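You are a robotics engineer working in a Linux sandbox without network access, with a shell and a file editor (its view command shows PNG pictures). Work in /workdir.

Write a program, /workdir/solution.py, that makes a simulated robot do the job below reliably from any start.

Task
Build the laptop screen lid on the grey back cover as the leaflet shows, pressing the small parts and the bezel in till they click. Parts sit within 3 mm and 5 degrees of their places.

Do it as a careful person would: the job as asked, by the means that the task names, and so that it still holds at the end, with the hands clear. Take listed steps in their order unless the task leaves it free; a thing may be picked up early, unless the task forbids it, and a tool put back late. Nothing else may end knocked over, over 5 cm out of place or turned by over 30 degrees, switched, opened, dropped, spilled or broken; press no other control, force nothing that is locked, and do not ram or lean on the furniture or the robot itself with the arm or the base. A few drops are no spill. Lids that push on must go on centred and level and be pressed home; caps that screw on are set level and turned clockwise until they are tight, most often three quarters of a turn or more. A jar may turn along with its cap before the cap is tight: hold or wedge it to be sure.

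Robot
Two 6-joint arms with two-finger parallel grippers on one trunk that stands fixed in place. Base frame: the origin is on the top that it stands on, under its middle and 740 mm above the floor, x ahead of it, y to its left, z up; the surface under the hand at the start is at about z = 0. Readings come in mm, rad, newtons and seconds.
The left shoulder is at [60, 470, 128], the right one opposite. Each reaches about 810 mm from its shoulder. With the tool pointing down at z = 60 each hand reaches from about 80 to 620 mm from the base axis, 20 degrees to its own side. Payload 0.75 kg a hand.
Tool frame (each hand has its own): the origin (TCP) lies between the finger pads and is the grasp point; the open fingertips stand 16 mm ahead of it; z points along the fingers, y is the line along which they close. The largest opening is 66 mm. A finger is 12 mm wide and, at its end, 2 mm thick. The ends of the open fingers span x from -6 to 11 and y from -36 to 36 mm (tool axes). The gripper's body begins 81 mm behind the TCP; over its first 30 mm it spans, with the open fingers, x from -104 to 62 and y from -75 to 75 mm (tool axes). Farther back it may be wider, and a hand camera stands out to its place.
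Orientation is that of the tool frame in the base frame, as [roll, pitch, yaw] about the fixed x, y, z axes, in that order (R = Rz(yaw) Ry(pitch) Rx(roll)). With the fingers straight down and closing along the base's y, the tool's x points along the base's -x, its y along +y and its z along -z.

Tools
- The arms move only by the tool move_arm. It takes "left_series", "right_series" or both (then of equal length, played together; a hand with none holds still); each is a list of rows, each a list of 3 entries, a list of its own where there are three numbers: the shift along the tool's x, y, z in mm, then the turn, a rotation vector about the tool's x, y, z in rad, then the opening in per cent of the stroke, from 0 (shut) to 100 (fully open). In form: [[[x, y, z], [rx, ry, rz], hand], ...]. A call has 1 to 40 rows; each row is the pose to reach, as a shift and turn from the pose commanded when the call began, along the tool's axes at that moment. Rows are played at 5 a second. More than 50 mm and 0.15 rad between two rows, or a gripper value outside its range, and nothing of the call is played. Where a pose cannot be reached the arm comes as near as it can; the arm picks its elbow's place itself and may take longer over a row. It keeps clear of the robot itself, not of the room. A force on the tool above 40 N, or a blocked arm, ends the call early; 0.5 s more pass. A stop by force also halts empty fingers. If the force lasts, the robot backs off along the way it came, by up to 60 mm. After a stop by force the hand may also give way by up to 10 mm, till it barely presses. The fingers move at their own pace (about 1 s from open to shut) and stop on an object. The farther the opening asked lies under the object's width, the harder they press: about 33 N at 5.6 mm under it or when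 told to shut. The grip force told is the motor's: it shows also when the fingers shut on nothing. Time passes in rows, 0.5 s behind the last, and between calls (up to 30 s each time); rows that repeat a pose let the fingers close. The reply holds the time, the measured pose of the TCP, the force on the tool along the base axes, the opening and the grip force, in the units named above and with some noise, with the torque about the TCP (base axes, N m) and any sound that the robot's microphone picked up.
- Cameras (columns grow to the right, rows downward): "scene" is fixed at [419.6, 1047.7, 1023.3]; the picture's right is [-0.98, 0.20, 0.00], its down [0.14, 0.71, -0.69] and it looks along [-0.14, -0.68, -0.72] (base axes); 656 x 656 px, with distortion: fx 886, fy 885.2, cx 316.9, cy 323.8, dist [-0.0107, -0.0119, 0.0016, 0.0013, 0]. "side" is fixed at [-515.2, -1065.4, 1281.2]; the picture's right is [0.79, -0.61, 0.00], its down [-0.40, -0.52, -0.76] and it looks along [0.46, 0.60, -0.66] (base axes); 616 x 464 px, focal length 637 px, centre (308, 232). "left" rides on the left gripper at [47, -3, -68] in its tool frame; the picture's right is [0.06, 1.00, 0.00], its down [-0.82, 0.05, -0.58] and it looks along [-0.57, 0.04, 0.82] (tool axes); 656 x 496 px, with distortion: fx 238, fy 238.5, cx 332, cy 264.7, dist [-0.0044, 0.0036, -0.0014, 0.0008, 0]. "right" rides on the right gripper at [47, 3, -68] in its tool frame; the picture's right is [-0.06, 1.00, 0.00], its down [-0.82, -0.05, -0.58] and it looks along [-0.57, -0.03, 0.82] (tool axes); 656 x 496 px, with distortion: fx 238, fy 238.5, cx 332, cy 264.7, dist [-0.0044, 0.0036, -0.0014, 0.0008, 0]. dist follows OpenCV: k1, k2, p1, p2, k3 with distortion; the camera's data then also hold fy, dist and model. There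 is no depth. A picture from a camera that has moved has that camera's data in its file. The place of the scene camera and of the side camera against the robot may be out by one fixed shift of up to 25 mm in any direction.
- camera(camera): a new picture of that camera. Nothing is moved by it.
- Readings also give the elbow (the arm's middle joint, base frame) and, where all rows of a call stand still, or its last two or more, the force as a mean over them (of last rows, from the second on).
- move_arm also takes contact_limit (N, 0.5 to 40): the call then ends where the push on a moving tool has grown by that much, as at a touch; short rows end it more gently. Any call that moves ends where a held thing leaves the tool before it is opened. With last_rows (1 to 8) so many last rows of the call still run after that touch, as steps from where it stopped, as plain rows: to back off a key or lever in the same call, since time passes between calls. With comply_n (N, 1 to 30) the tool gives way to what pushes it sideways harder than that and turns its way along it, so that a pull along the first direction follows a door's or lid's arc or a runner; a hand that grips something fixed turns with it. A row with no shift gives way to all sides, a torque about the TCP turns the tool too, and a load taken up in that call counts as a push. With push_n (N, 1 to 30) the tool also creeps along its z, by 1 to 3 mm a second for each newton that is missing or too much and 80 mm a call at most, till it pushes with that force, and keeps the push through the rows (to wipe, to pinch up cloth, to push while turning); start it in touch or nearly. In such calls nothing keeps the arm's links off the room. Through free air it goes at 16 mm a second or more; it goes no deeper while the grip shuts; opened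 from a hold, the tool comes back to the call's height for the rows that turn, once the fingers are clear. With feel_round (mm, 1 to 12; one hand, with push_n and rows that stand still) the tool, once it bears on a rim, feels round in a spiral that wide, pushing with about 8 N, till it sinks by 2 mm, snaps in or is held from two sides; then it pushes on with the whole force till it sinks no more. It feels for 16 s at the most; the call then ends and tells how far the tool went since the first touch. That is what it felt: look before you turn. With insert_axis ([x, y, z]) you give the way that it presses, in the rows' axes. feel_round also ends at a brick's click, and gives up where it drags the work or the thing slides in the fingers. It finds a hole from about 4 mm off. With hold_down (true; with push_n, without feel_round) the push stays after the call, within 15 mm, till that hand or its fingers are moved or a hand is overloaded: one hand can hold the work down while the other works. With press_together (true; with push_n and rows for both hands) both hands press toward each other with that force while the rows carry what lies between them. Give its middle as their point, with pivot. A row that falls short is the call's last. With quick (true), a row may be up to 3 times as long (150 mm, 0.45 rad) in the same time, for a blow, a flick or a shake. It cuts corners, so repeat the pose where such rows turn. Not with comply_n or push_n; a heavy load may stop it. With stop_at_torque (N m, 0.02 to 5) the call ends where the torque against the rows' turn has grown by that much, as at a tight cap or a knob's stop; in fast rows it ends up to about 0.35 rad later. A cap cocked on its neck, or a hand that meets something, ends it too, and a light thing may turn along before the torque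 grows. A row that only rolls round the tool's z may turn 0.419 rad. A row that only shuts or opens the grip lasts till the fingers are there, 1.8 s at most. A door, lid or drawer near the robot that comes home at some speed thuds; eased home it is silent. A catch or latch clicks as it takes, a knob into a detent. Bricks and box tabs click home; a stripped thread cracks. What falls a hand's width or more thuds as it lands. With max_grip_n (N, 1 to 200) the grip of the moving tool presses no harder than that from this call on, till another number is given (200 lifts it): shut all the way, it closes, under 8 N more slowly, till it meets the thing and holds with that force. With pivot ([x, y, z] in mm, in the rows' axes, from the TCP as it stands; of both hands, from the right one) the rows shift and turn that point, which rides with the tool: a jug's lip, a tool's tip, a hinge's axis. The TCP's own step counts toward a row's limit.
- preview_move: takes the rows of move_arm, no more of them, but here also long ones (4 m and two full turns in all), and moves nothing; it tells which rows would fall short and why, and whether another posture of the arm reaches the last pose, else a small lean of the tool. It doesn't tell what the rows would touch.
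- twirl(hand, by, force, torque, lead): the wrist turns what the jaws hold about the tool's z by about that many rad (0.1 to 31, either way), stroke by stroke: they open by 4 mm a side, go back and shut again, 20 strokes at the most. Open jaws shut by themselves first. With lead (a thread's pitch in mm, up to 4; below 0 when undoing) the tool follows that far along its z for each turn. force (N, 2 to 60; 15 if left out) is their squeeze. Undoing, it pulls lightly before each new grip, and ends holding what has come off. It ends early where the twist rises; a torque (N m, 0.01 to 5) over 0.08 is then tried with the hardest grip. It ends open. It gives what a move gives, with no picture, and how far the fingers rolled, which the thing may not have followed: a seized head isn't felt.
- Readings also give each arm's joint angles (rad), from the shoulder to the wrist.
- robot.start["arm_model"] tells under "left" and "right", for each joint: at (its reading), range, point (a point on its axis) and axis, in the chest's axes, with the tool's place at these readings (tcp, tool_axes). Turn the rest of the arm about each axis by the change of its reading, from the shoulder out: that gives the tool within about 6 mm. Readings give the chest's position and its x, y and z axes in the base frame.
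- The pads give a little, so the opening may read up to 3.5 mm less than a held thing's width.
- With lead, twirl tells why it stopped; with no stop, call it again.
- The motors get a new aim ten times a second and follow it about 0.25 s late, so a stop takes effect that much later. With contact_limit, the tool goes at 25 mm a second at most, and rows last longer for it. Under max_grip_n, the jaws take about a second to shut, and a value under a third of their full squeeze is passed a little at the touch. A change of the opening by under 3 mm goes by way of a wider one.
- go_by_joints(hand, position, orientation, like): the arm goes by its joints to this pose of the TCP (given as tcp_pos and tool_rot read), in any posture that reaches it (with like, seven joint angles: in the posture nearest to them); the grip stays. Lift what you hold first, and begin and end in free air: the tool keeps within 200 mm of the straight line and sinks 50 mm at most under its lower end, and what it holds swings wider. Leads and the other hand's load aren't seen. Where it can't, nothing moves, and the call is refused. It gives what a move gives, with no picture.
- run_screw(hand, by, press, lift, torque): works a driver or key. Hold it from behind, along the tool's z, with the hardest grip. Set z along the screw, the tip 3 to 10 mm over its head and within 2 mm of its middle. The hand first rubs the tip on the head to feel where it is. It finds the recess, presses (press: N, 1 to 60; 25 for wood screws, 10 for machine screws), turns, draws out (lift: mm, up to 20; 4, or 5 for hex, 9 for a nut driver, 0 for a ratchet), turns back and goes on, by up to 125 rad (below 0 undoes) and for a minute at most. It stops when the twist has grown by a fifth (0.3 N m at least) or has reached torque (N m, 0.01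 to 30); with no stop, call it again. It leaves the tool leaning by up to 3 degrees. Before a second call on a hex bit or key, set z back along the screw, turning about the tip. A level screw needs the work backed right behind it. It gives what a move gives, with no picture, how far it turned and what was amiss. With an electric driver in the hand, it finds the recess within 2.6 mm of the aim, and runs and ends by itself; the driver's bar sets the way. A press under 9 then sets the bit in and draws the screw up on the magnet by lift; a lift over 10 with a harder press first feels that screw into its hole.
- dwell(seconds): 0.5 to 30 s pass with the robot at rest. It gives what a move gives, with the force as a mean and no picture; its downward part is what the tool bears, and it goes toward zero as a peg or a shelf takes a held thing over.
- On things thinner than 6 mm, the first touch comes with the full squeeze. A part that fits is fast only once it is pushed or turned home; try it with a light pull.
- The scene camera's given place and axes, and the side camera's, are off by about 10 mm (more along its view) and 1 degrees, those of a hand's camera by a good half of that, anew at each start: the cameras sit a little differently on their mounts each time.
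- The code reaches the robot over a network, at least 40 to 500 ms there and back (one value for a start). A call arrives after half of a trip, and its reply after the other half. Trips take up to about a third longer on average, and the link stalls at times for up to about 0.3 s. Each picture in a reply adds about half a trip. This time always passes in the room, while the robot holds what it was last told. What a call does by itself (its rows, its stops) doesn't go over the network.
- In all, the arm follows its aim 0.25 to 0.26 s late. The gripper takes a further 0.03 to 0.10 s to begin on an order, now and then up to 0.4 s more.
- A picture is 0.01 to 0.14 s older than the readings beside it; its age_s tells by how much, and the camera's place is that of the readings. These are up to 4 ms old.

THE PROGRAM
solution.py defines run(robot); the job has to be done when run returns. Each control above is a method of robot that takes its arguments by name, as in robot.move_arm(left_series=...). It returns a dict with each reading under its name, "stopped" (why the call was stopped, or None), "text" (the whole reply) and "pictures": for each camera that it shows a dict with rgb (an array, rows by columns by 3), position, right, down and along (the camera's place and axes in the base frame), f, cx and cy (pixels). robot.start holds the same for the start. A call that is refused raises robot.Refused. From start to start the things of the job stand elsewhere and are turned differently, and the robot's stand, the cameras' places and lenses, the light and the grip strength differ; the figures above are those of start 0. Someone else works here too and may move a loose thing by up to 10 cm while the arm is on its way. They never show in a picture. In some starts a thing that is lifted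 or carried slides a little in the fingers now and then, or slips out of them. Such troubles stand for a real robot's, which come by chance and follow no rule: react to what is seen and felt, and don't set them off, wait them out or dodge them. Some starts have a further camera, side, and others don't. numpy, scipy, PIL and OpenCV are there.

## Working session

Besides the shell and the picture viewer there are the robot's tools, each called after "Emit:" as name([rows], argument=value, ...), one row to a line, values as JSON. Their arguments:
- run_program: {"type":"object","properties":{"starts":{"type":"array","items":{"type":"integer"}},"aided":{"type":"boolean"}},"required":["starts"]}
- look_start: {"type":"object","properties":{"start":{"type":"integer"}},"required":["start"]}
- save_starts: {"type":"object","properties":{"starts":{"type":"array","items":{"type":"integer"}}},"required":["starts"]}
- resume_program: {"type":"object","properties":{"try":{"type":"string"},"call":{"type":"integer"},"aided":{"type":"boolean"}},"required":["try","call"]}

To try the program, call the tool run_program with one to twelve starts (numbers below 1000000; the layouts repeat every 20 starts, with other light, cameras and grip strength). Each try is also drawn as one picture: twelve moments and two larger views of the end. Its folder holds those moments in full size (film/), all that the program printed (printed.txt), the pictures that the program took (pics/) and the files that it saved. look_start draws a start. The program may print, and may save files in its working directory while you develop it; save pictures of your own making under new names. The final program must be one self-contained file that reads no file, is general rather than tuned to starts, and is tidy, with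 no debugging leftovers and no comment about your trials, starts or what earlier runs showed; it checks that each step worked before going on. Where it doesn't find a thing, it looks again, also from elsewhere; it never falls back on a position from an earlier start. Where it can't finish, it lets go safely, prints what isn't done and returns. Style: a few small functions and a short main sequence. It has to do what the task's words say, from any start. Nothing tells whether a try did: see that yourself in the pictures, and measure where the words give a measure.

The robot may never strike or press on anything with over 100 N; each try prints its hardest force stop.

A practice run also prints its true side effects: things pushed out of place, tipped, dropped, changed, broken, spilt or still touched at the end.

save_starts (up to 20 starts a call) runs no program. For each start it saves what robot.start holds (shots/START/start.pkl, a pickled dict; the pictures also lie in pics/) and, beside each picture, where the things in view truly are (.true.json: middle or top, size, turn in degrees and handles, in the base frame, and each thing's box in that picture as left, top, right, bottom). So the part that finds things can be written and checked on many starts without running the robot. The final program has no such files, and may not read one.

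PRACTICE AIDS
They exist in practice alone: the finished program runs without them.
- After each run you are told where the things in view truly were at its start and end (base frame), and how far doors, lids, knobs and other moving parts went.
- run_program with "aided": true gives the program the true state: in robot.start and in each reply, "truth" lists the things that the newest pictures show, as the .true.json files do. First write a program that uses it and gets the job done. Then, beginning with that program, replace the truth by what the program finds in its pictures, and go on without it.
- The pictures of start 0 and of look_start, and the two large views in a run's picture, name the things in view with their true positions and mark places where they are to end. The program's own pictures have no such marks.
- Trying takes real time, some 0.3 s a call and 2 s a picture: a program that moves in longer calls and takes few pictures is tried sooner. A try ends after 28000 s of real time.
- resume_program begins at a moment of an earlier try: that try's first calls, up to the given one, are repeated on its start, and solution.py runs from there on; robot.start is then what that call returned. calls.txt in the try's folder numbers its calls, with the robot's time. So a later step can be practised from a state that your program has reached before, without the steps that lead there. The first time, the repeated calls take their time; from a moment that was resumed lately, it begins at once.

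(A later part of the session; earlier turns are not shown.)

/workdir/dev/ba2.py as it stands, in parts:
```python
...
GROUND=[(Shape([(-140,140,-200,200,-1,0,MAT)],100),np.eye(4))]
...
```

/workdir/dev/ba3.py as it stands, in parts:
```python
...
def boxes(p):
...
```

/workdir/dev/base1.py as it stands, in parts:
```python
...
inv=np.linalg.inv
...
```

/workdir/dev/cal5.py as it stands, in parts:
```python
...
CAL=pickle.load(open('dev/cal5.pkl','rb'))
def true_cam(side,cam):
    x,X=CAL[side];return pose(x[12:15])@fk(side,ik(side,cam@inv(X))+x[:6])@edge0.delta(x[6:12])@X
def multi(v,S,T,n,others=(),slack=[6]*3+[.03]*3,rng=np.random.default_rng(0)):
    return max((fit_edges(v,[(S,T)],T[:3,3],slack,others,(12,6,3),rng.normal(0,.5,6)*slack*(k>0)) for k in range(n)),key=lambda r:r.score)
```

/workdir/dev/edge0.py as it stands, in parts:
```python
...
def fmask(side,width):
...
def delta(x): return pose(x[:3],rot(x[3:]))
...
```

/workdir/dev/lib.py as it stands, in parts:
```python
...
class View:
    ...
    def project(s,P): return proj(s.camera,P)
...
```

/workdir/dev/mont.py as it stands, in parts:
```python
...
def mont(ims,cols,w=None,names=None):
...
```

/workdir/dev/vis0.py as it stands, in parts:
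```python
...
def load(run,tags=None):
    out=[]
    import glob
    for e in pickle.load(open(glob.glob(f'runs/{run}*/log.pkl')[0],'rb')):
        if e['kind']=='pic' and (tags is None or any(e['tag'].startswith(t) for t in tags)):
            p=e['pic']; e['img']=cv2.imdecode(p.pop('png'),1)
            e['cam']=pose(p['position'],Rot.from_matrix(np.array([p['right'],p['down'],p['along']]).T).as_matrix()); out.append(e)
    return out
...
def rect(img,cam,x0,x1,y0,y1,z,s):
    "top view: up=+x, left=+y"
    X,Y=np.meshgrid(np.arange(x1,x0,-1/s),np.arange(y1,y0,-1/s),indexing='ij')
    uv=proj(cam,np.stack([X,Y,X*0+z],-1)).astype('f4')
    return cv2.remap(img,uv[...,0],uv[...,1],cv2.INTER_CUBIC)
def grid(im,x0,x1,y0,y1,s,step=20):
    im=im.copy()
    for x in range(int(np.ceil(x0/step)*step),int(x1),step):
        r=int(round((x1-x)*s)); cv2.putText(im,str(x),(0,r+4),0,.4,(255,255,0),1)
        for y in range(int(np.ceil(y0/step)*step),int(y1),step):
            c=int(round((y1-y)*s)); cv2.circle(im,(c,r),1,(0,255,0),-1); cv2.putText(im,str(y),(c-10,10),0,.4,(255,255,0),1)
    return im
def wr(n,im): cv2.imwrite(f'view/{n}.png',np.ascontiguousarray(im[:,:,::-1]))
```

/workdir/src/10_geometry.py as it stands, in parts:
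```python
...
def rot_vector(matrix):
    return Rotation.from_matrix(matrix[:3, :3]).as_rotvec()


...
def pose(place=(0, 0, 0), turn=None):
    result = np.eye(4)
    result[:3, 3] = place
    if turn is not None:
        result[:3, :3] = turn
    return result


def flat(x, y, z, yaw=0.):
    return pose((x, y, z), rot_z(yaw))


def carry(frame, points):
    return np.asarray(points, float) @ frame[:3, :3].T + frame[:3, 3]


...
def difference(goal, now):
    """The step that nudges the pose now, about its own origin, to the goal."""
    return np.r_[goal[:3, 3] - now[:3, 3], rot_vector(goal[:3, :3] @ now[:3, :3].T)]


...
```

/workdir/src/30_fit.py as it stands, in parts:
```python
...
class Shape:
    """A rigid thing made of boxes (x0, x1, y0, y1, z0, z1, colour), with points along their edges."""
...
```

View /workdir/view/a.png

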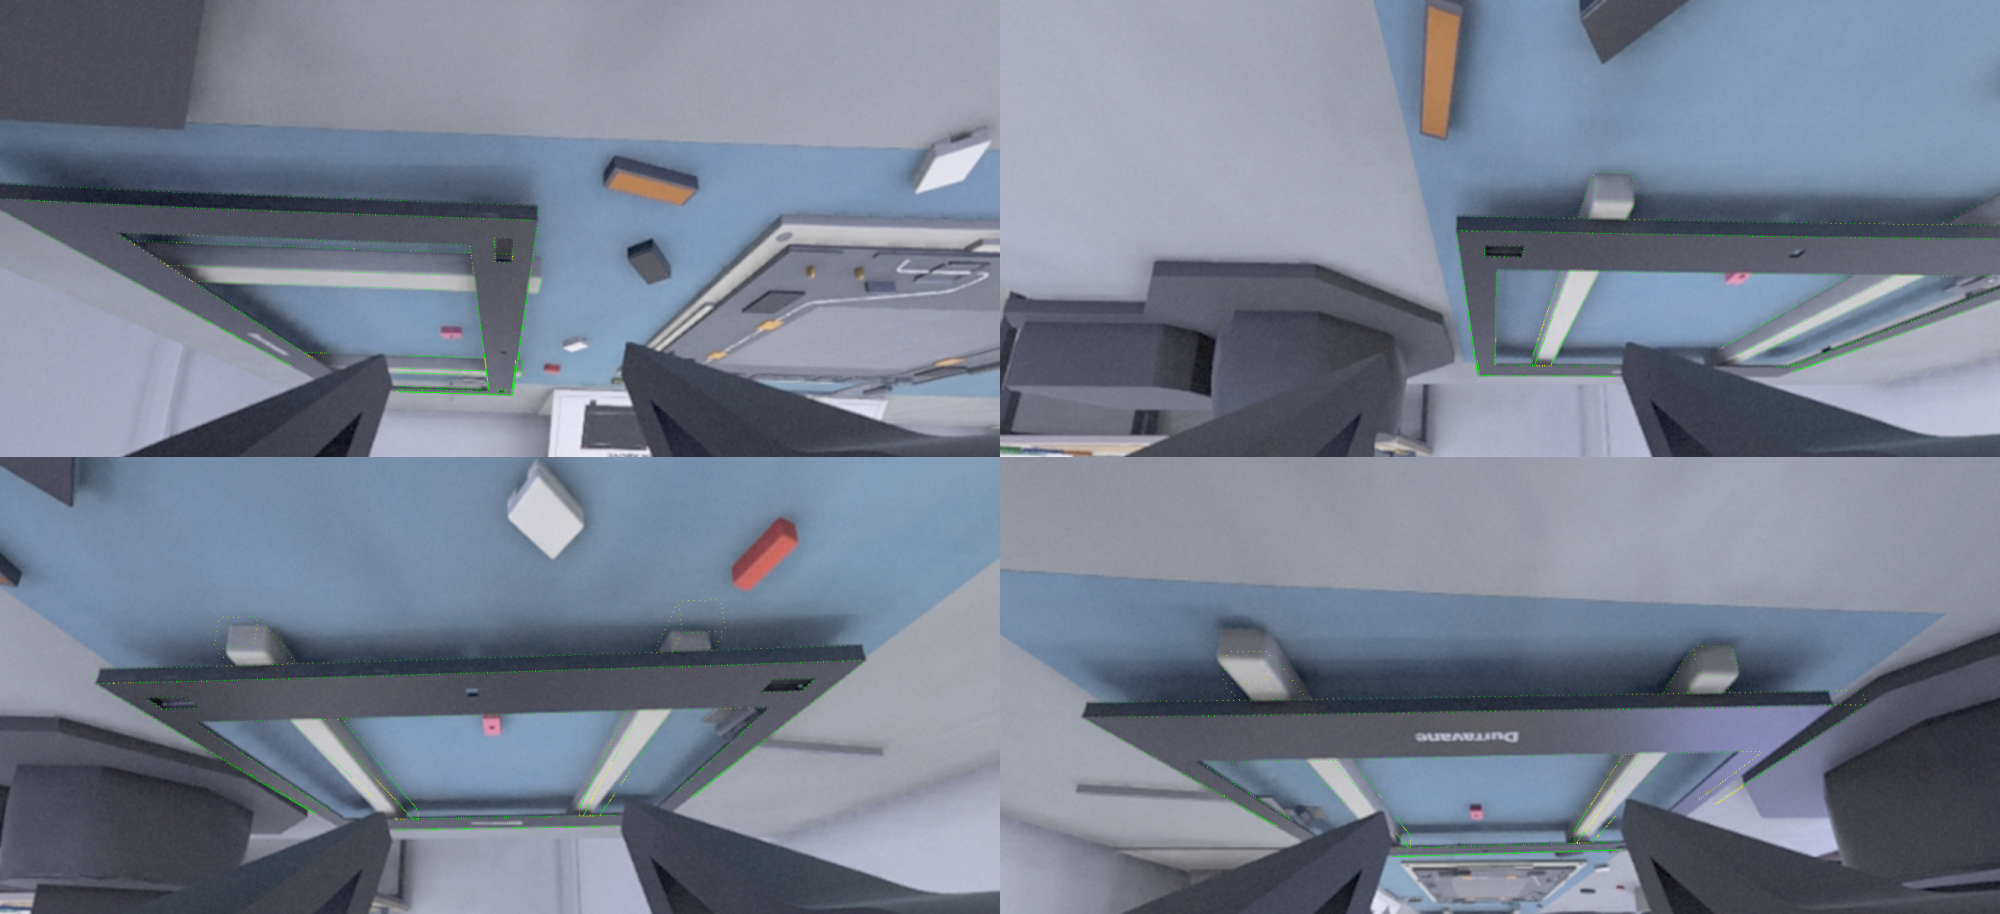

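View /workdir/view/b.png

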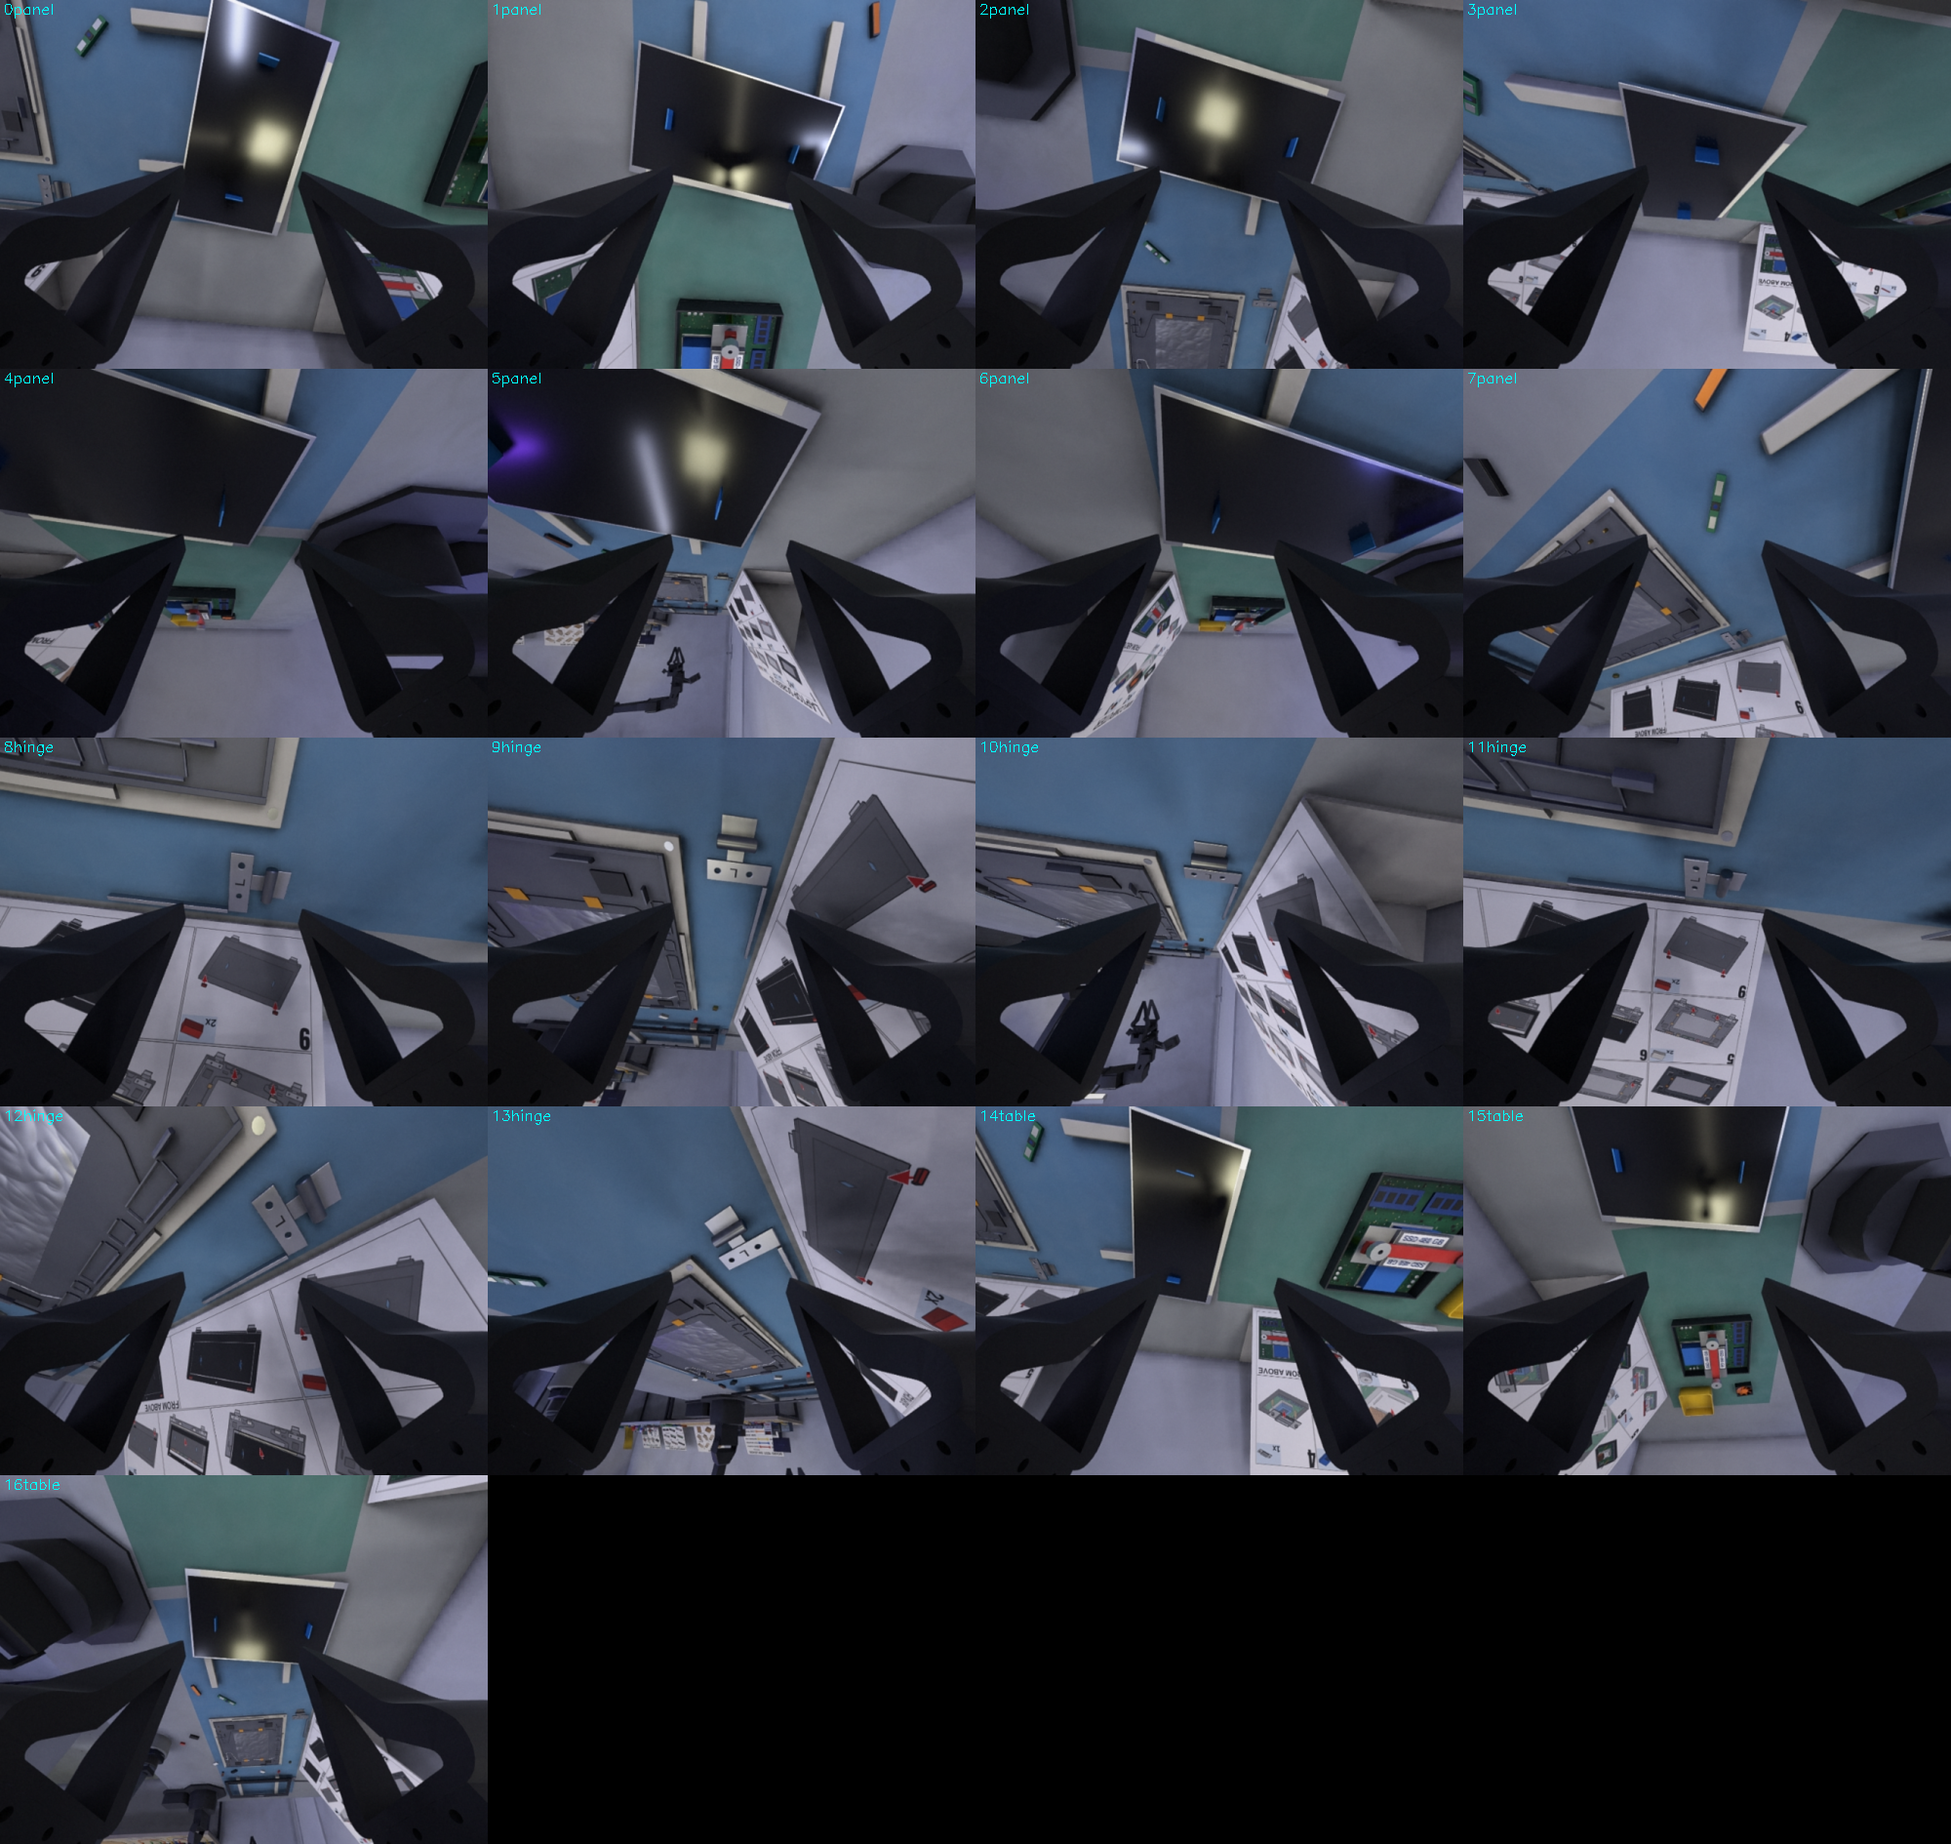

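```bash
cd /workdir
cat > dev/m_hinge.py <<'EOF'
from cal5 import *
import ba3
from ba2 import adjust,GROUND
E=load('009',['hinge']);S=Shape(ba3.boxes(ba3.par),2.5);T=pose([313,-50,0]);V=[]
for e in E:
    v=View(e['img'],true_cam('left',e['cam']),edge0.fmask('left',66));r=multi(v,S,T,6,[(GROUND[0][0],T)]);print(round(r.score,2),difference(r.motion@T,T));v.camera=inv(r.motion)@v.camera;V.append(v)
pickle.dump([(v.rgb,v.camera) for v in V],open('dev/hinge.pkl','wb'))
H=flat(468,51,0,np.pi)
wr('a',mont([grid(rect(V[i].rgb,inv(H)@V[i].camera,-32,32,-80,80,1.5,6),-32,32,-80,80,6,10) for i in range(6)],2))
ims=[]
for v in V:
    u=v.project(carry(H,[0,-45,3])).astype(int);ims.append(cv2.resize(v.rgb[max(0,u[1]-70):u[1]+70,u[0]-70:u[0]+70],None,fx=4.5,fy=4.5,interpolation=cv2.INTER_CUBIC))
wr('b',(255*(mont(ims,3)/255.)**.7).astype('u1'))
EOF
python3 dev/m_hinge.py
```

```text
0.61 [ 2.06 -0.08 13.04  0.03  0.17  0.01]
0.52 [ 1.04  1.9  -0.25  0.01 -0.   -0.  ]
0.53 [ 4.99  7.76  2.05 -0.   -0.03  0.01]
0.64 [-0.6  -1.08 -1.8   0.01 -0.01  0.01]
0.59 [ 0.98 -2.74 13.75  0.    0.15 -0.  ]
0.64 [ 2.38  3.45  0.22  0.01 -0.01 -0.  ]
```

View /workdir/view/a.png

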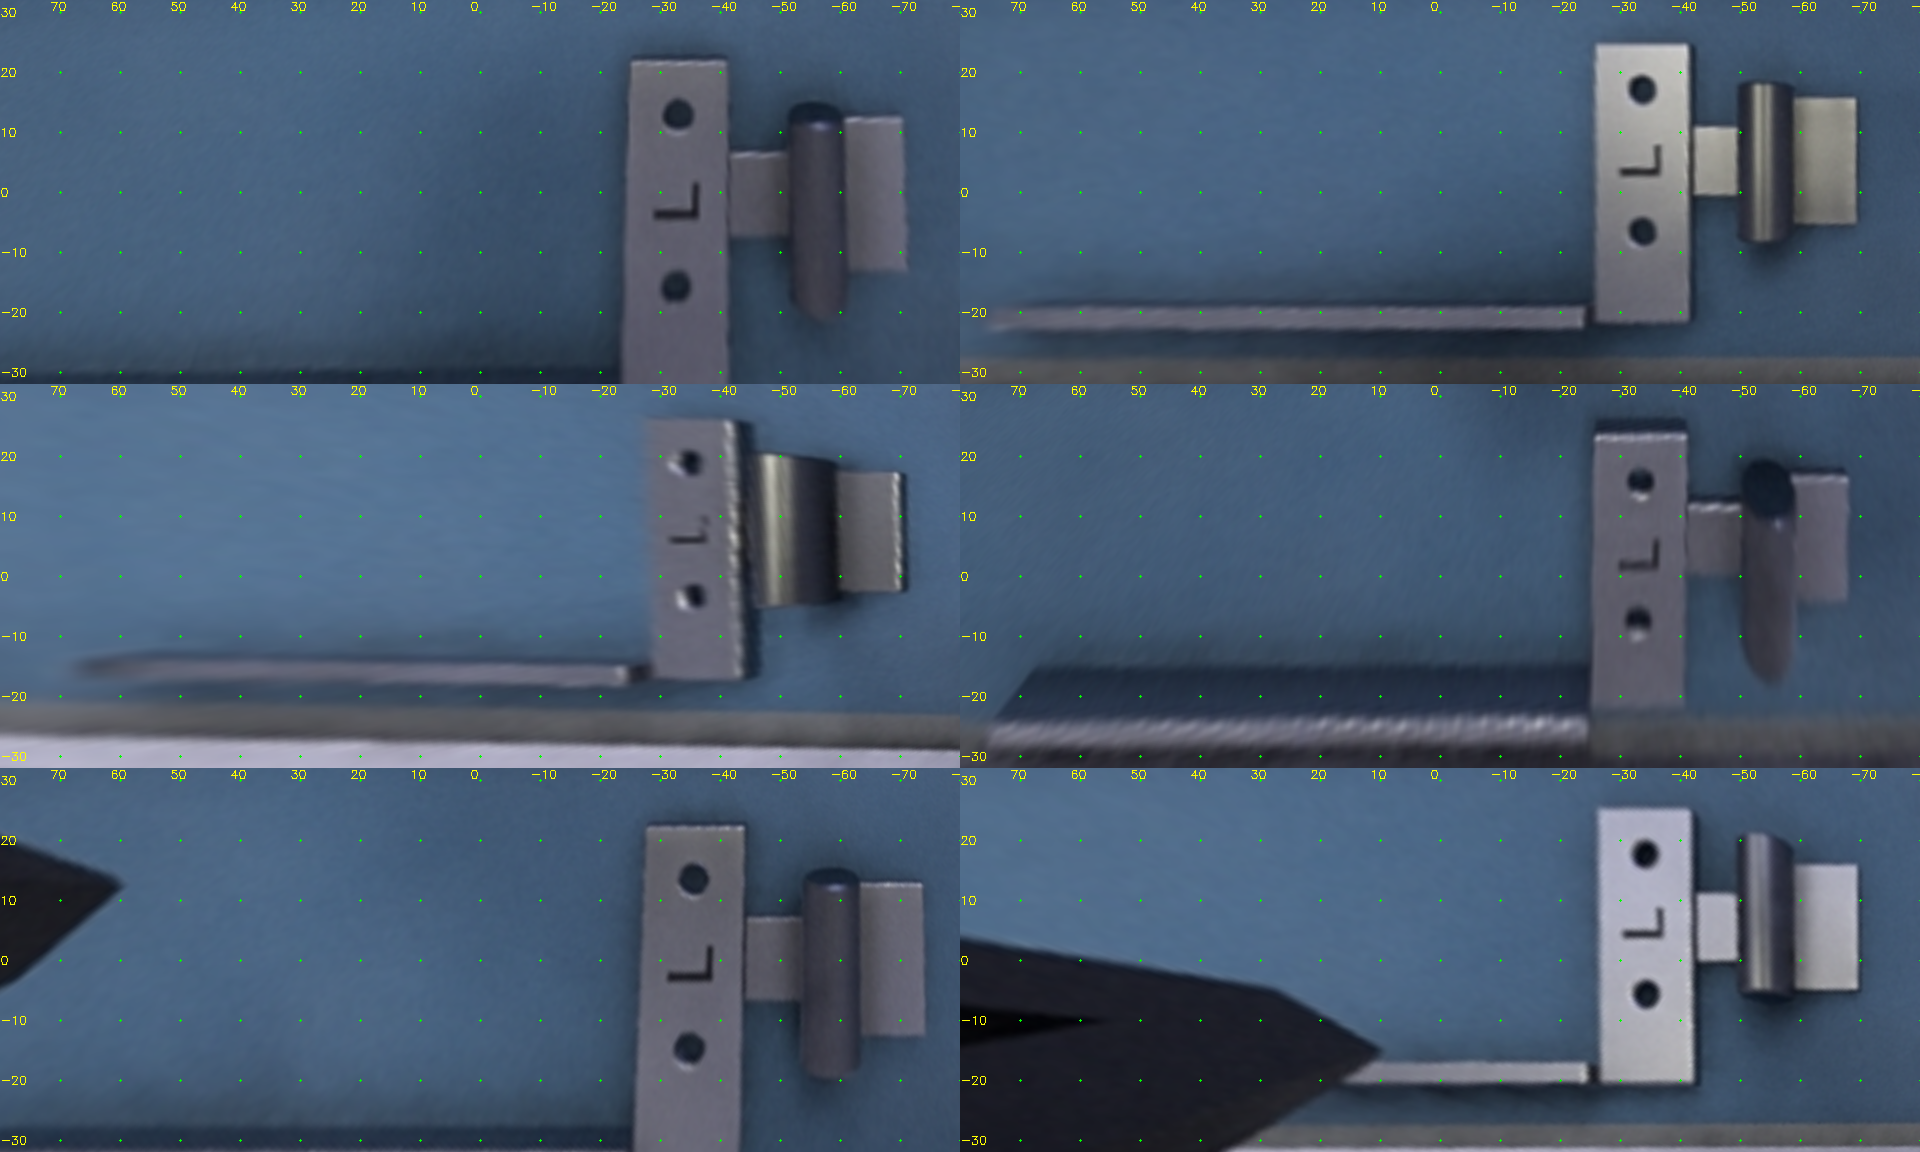

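View /workdir/view/b.png

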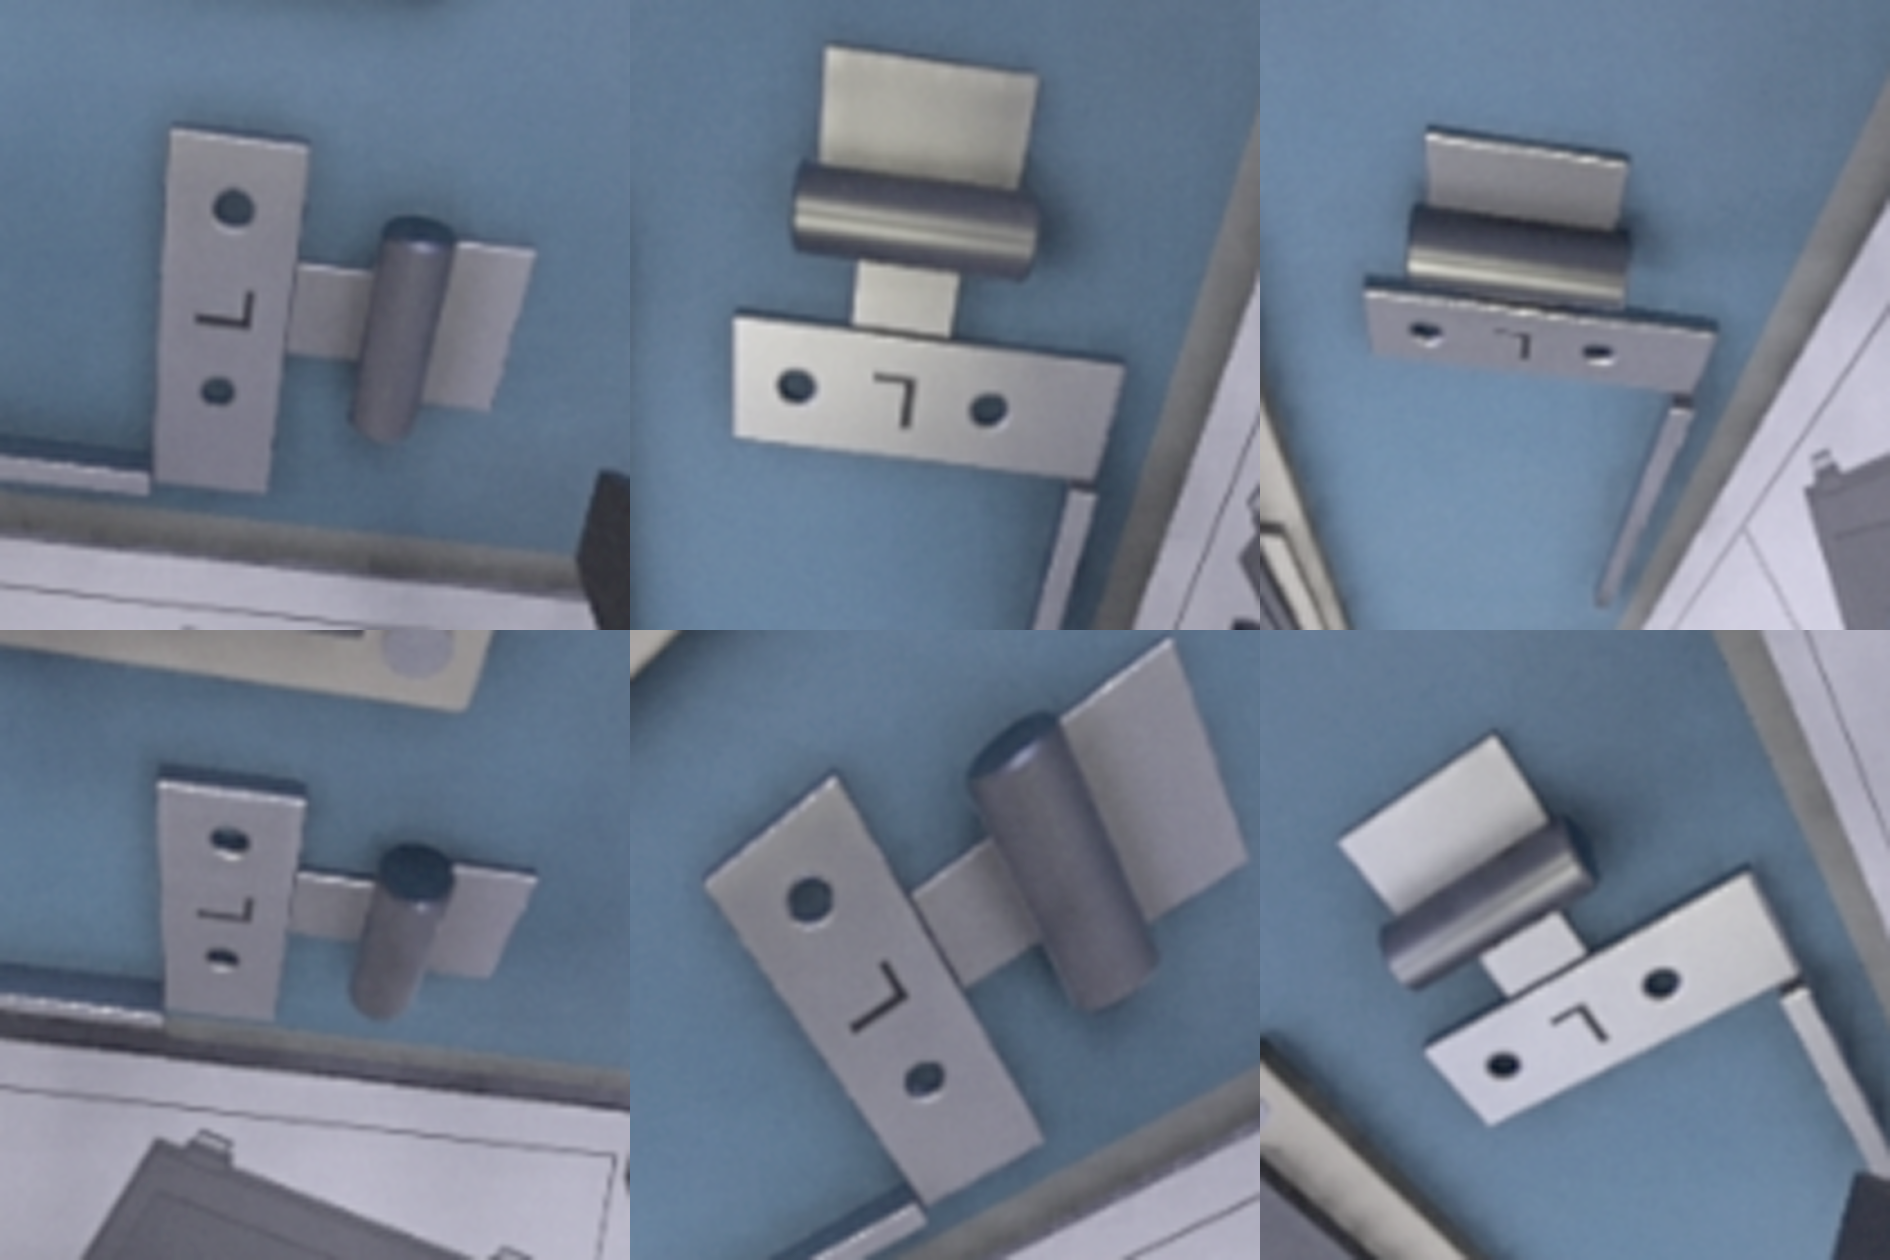

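```bash
cd /workdir && cat > dev/t.py <<'EOF'
from lib import *
ims=[]
for s in range(0,20,2):
    d=pickle.load(open(f'shots/{s}/start.pkl','rb'))
    for side in('left','right'):
        p=d['pictures'][side];T=pose(d[side+'_tcp_pos'],Rot.from_euler('xyz',d[side+'_tool_rot']).as_matrix())
        cam=pose(p['position'],np.array([p['right'],p['down'],p['along']]).T);X=inv(T)@cam
        print(s,side,X[:3,3],rot_vector(X)*1000)
        im=cv2.resize(p['rgb'][170:290,200:460],None,fx=1.9,fy=1.9);cv2.line(im,(0,int(57*1.9)),(500,int(57*1.9)),(0,255,0));cv2.line(im,(247,0),(247,300),(0,255,0));ims.append(im)
wr('a',mont(ims,4))
print(d.keys(),d['text'])
EOF
python3 dev/t.py
```

```text
0 left [ 46.65  -2.58 -68.8 ] [-491.46 -460.74 1459.08]
0 right [ 46.87   2.39 -68.51] [-469.85 -498.07 1574.62]
2 left [ 47.74  -2.75 -68.8 ] [-490.44 -462.72 1456.34]
2 right [ 45.91   3.1  -68.6 ] [-468.62 -499.05 1573.46]
4 left [ 47.82  -3.04 -68.78] [-489.63 -461.64 1458.4 ]
4 right [ 46.57   3.58 -68.43] [-469.23 -498.16 1572.6 ]
6 left [ 46.35  -2.75 -69.01] [-491.24 -460.09 1458.81]
6 right [ 47.61   1.78 -68.66] [-469.5  -497.61 1573.38]
8 left [ 47.12  -3.29 -68.72] [-488.71 -463.34 1459.15]
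8 right [ 47.42   3.79 -68.52] [-467.02 -498.26 1575.58]
10 left [ 47.06  -3.24 -69.09] [-487.85 -462.09 1459.1 ]
10 right [ 48.19   3.29 -68.91] [-465.54 -498.11 1572.37]
12 left [ 47.06  -3.5  -69.11] [-490.17 -461.55 1458.9 ]
12 right [ 47.66   3.78 -68.92] [-468.44 -498.26 1574.02]
14 left [ 46.51  -2.88 -68.91] [-489.64 -461.19 1460.97]
14 right [ 47.85   2.5  -68.58] [-467.78 -499.03 1575.2 ]
16 left [ 46.45  -3.42 -68.92] [-490.81 -462.83 1459.54]
16 right [ 48.18   3.34 -68.7 ] [-470.78 -499.46 1573.73]
18 left [ 46.94  -3.3  -69.03] [-490.1  -461.48 1458.91]
18 right [ 48.12   3.81 -68.5 ] [-470.45 -498.39 1575.26]
dict_keys(['stopped', 'text', 't', 'left_tcp_pos', 'left_tool_rot', 'left_force', 'left_wrist_torque', 'left_width', 'left_grasp_force', 'left_joint angles', 'left_elbow', 'right_tcp_pos', 'right_tool_rot', 'right_force', 'right_wrist_torque', 'right_width', 'right_grasp_force', 'right_joint angles', 'right_elbow', 'chest position', 'chest axes', 'pictures', 'arm_model']) t: 0.0
left_tcp_pos: [344.3, 72.5, 209.2]
left_tool_rot: [3.122, -0.014, 3.134]
left_force: [-0.8, 0.6, -0.7]
left_wrist_torque: [-0.04, -0.03, -0.03]
left_width: 66.0
left_grasp_force: 0.1
left_joint angles: [0.949, 0.504, 0.0, 0.911, 0.002, 1.751, 0.942]
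left_elbow: [174.9, 310.0, 362.1]
right_tcp_pos: [310.9, -167.8, 279.6]
right_tool_rot: [-3.127, -0.014, -3.133]
right_force: [-0.2, -0.7, 0.1]
right_wrist_torque: [0.0, 0.03, 0.0]
right_width: 66.0
right_grasp_force: 0.2
right_joint angles: [0.878, 0.15, 0.0, 1.208, 0.002, 1.805, 0.869]
right_elbow: [126.0, -390.2, 415.9]
chest position: [0.1, 0.0, 127.8]
chest axes: [[1.0, 0.0004, 0.0], [-0.0004, 1.0, 0.0], [0.0, 0.0, 1.0]]
```

View /workdir/view/a.png

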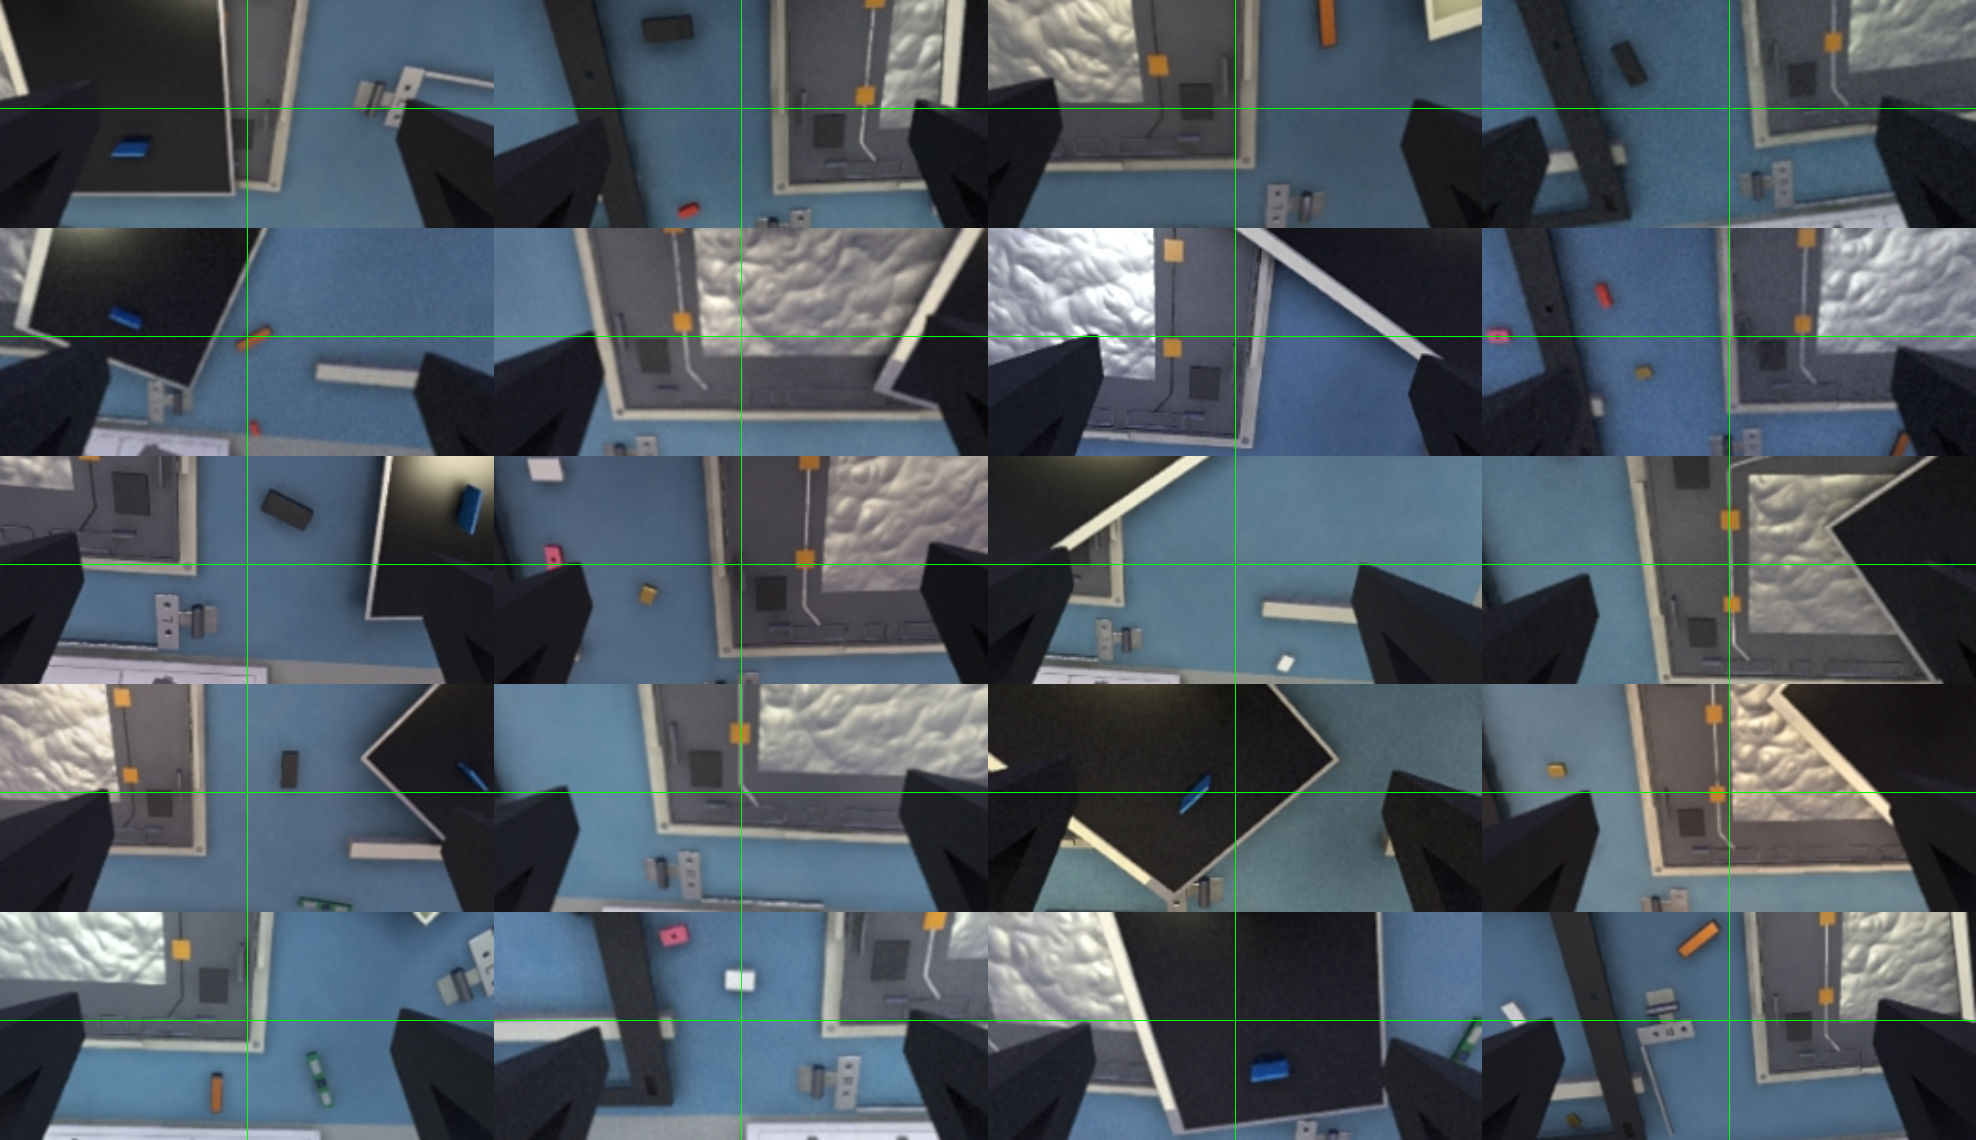

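```bash
cd /workdir && cat > dev/t.py <<'EOF'
from lib import *
E=load('005',['fingers'])
print([(e['side'],e['o'][e['side']+'_width']) for e in E])
wr('a',(255*(mont([e['img'] for e in E],4,500)/255.)**.55).astype('u1'))
e=E[0];im=cv2.resize((255*(e['img']/255.)**.55).astype('u1')[190:],None,fx=3,fy=3,interpolation=cv2.INTER_CUBIC);wr('b',im)
EOF
python3 dev/t.py
```

```text
[('left', 66.0), ('left', 46.0), ('left', 26.0), ('left', 13.0), ('left', 0.0), ('right', 66.0), ('right', 46.0), ('right', 26.0), ('right', 13.0), ('right', 0.0)]
```

View /workdir/view/a.png

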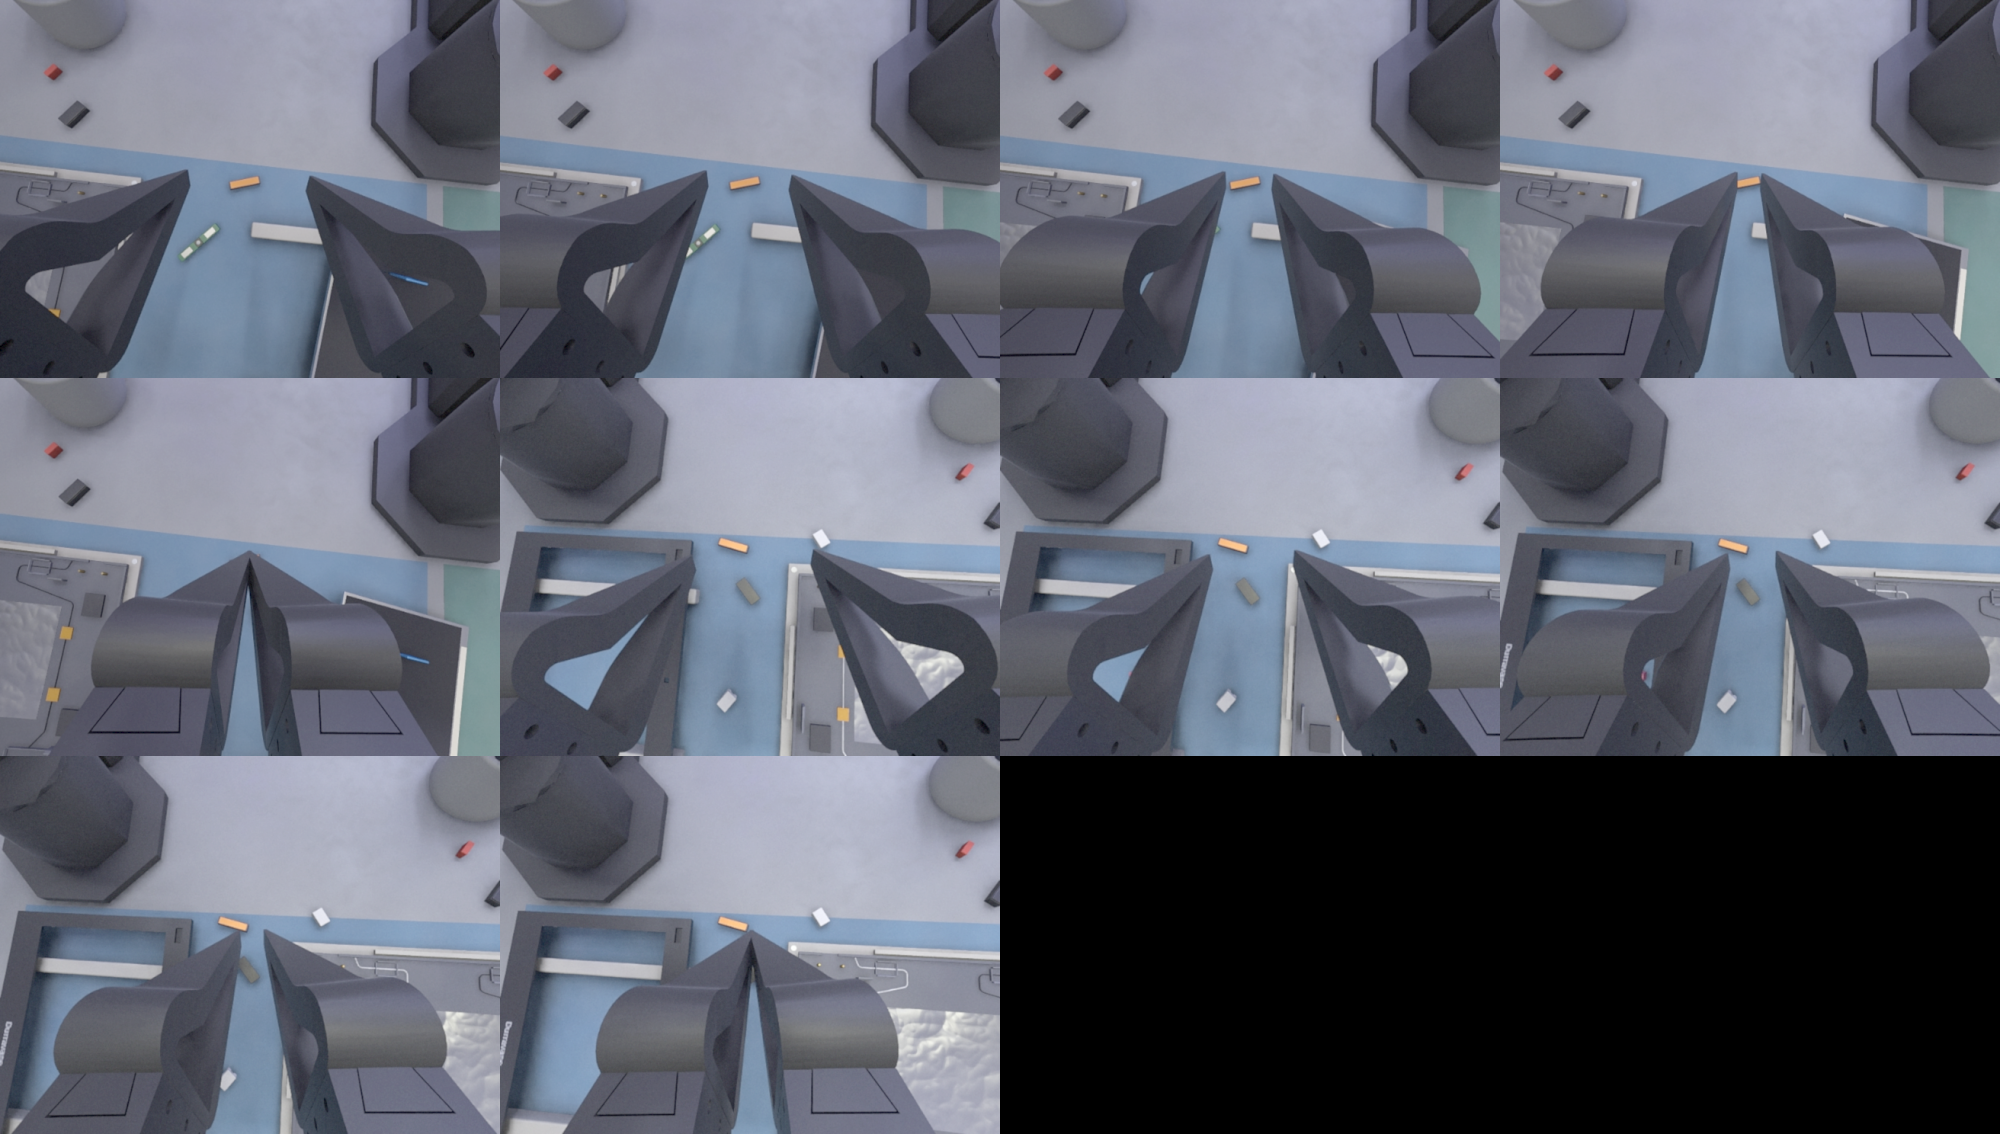

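```bash
cd /workdir && cat > dev/t.py <<'EOF'
from cal5 import *
E=load('005',['fingers']);ims=[]
for e in(E[0],E[5]):
    x,X=CAL[e['side']];M=edge0.delta(x[6:12])@X;print(M[:3,3],X[:3,3],rot_vector(X))
    for s in(-1,1):
        F=pose((0,s*33,0),np.array([[1,0,0],[0,0,1],[0,-1,0]]).T)
        ims.append(grid(rect((255*(e['img']/255.)**.5).astype('u1'),inv(F)@M,-30,45,-85,25,0,8),-30,45,-85,25,8,10))
wr('a',mont(ims,2))
EOF
python3 dev/t.py
```

```text
[ 51.93  -1.95 -74.26] [ 47.11  -2.79 -68.92] [-0.49 -0.46  1.46]
[ 53.2    3.71 -73.64] [ 47.07   2.79 -68.6 ] [-0.47 -0.5   1.57]
```

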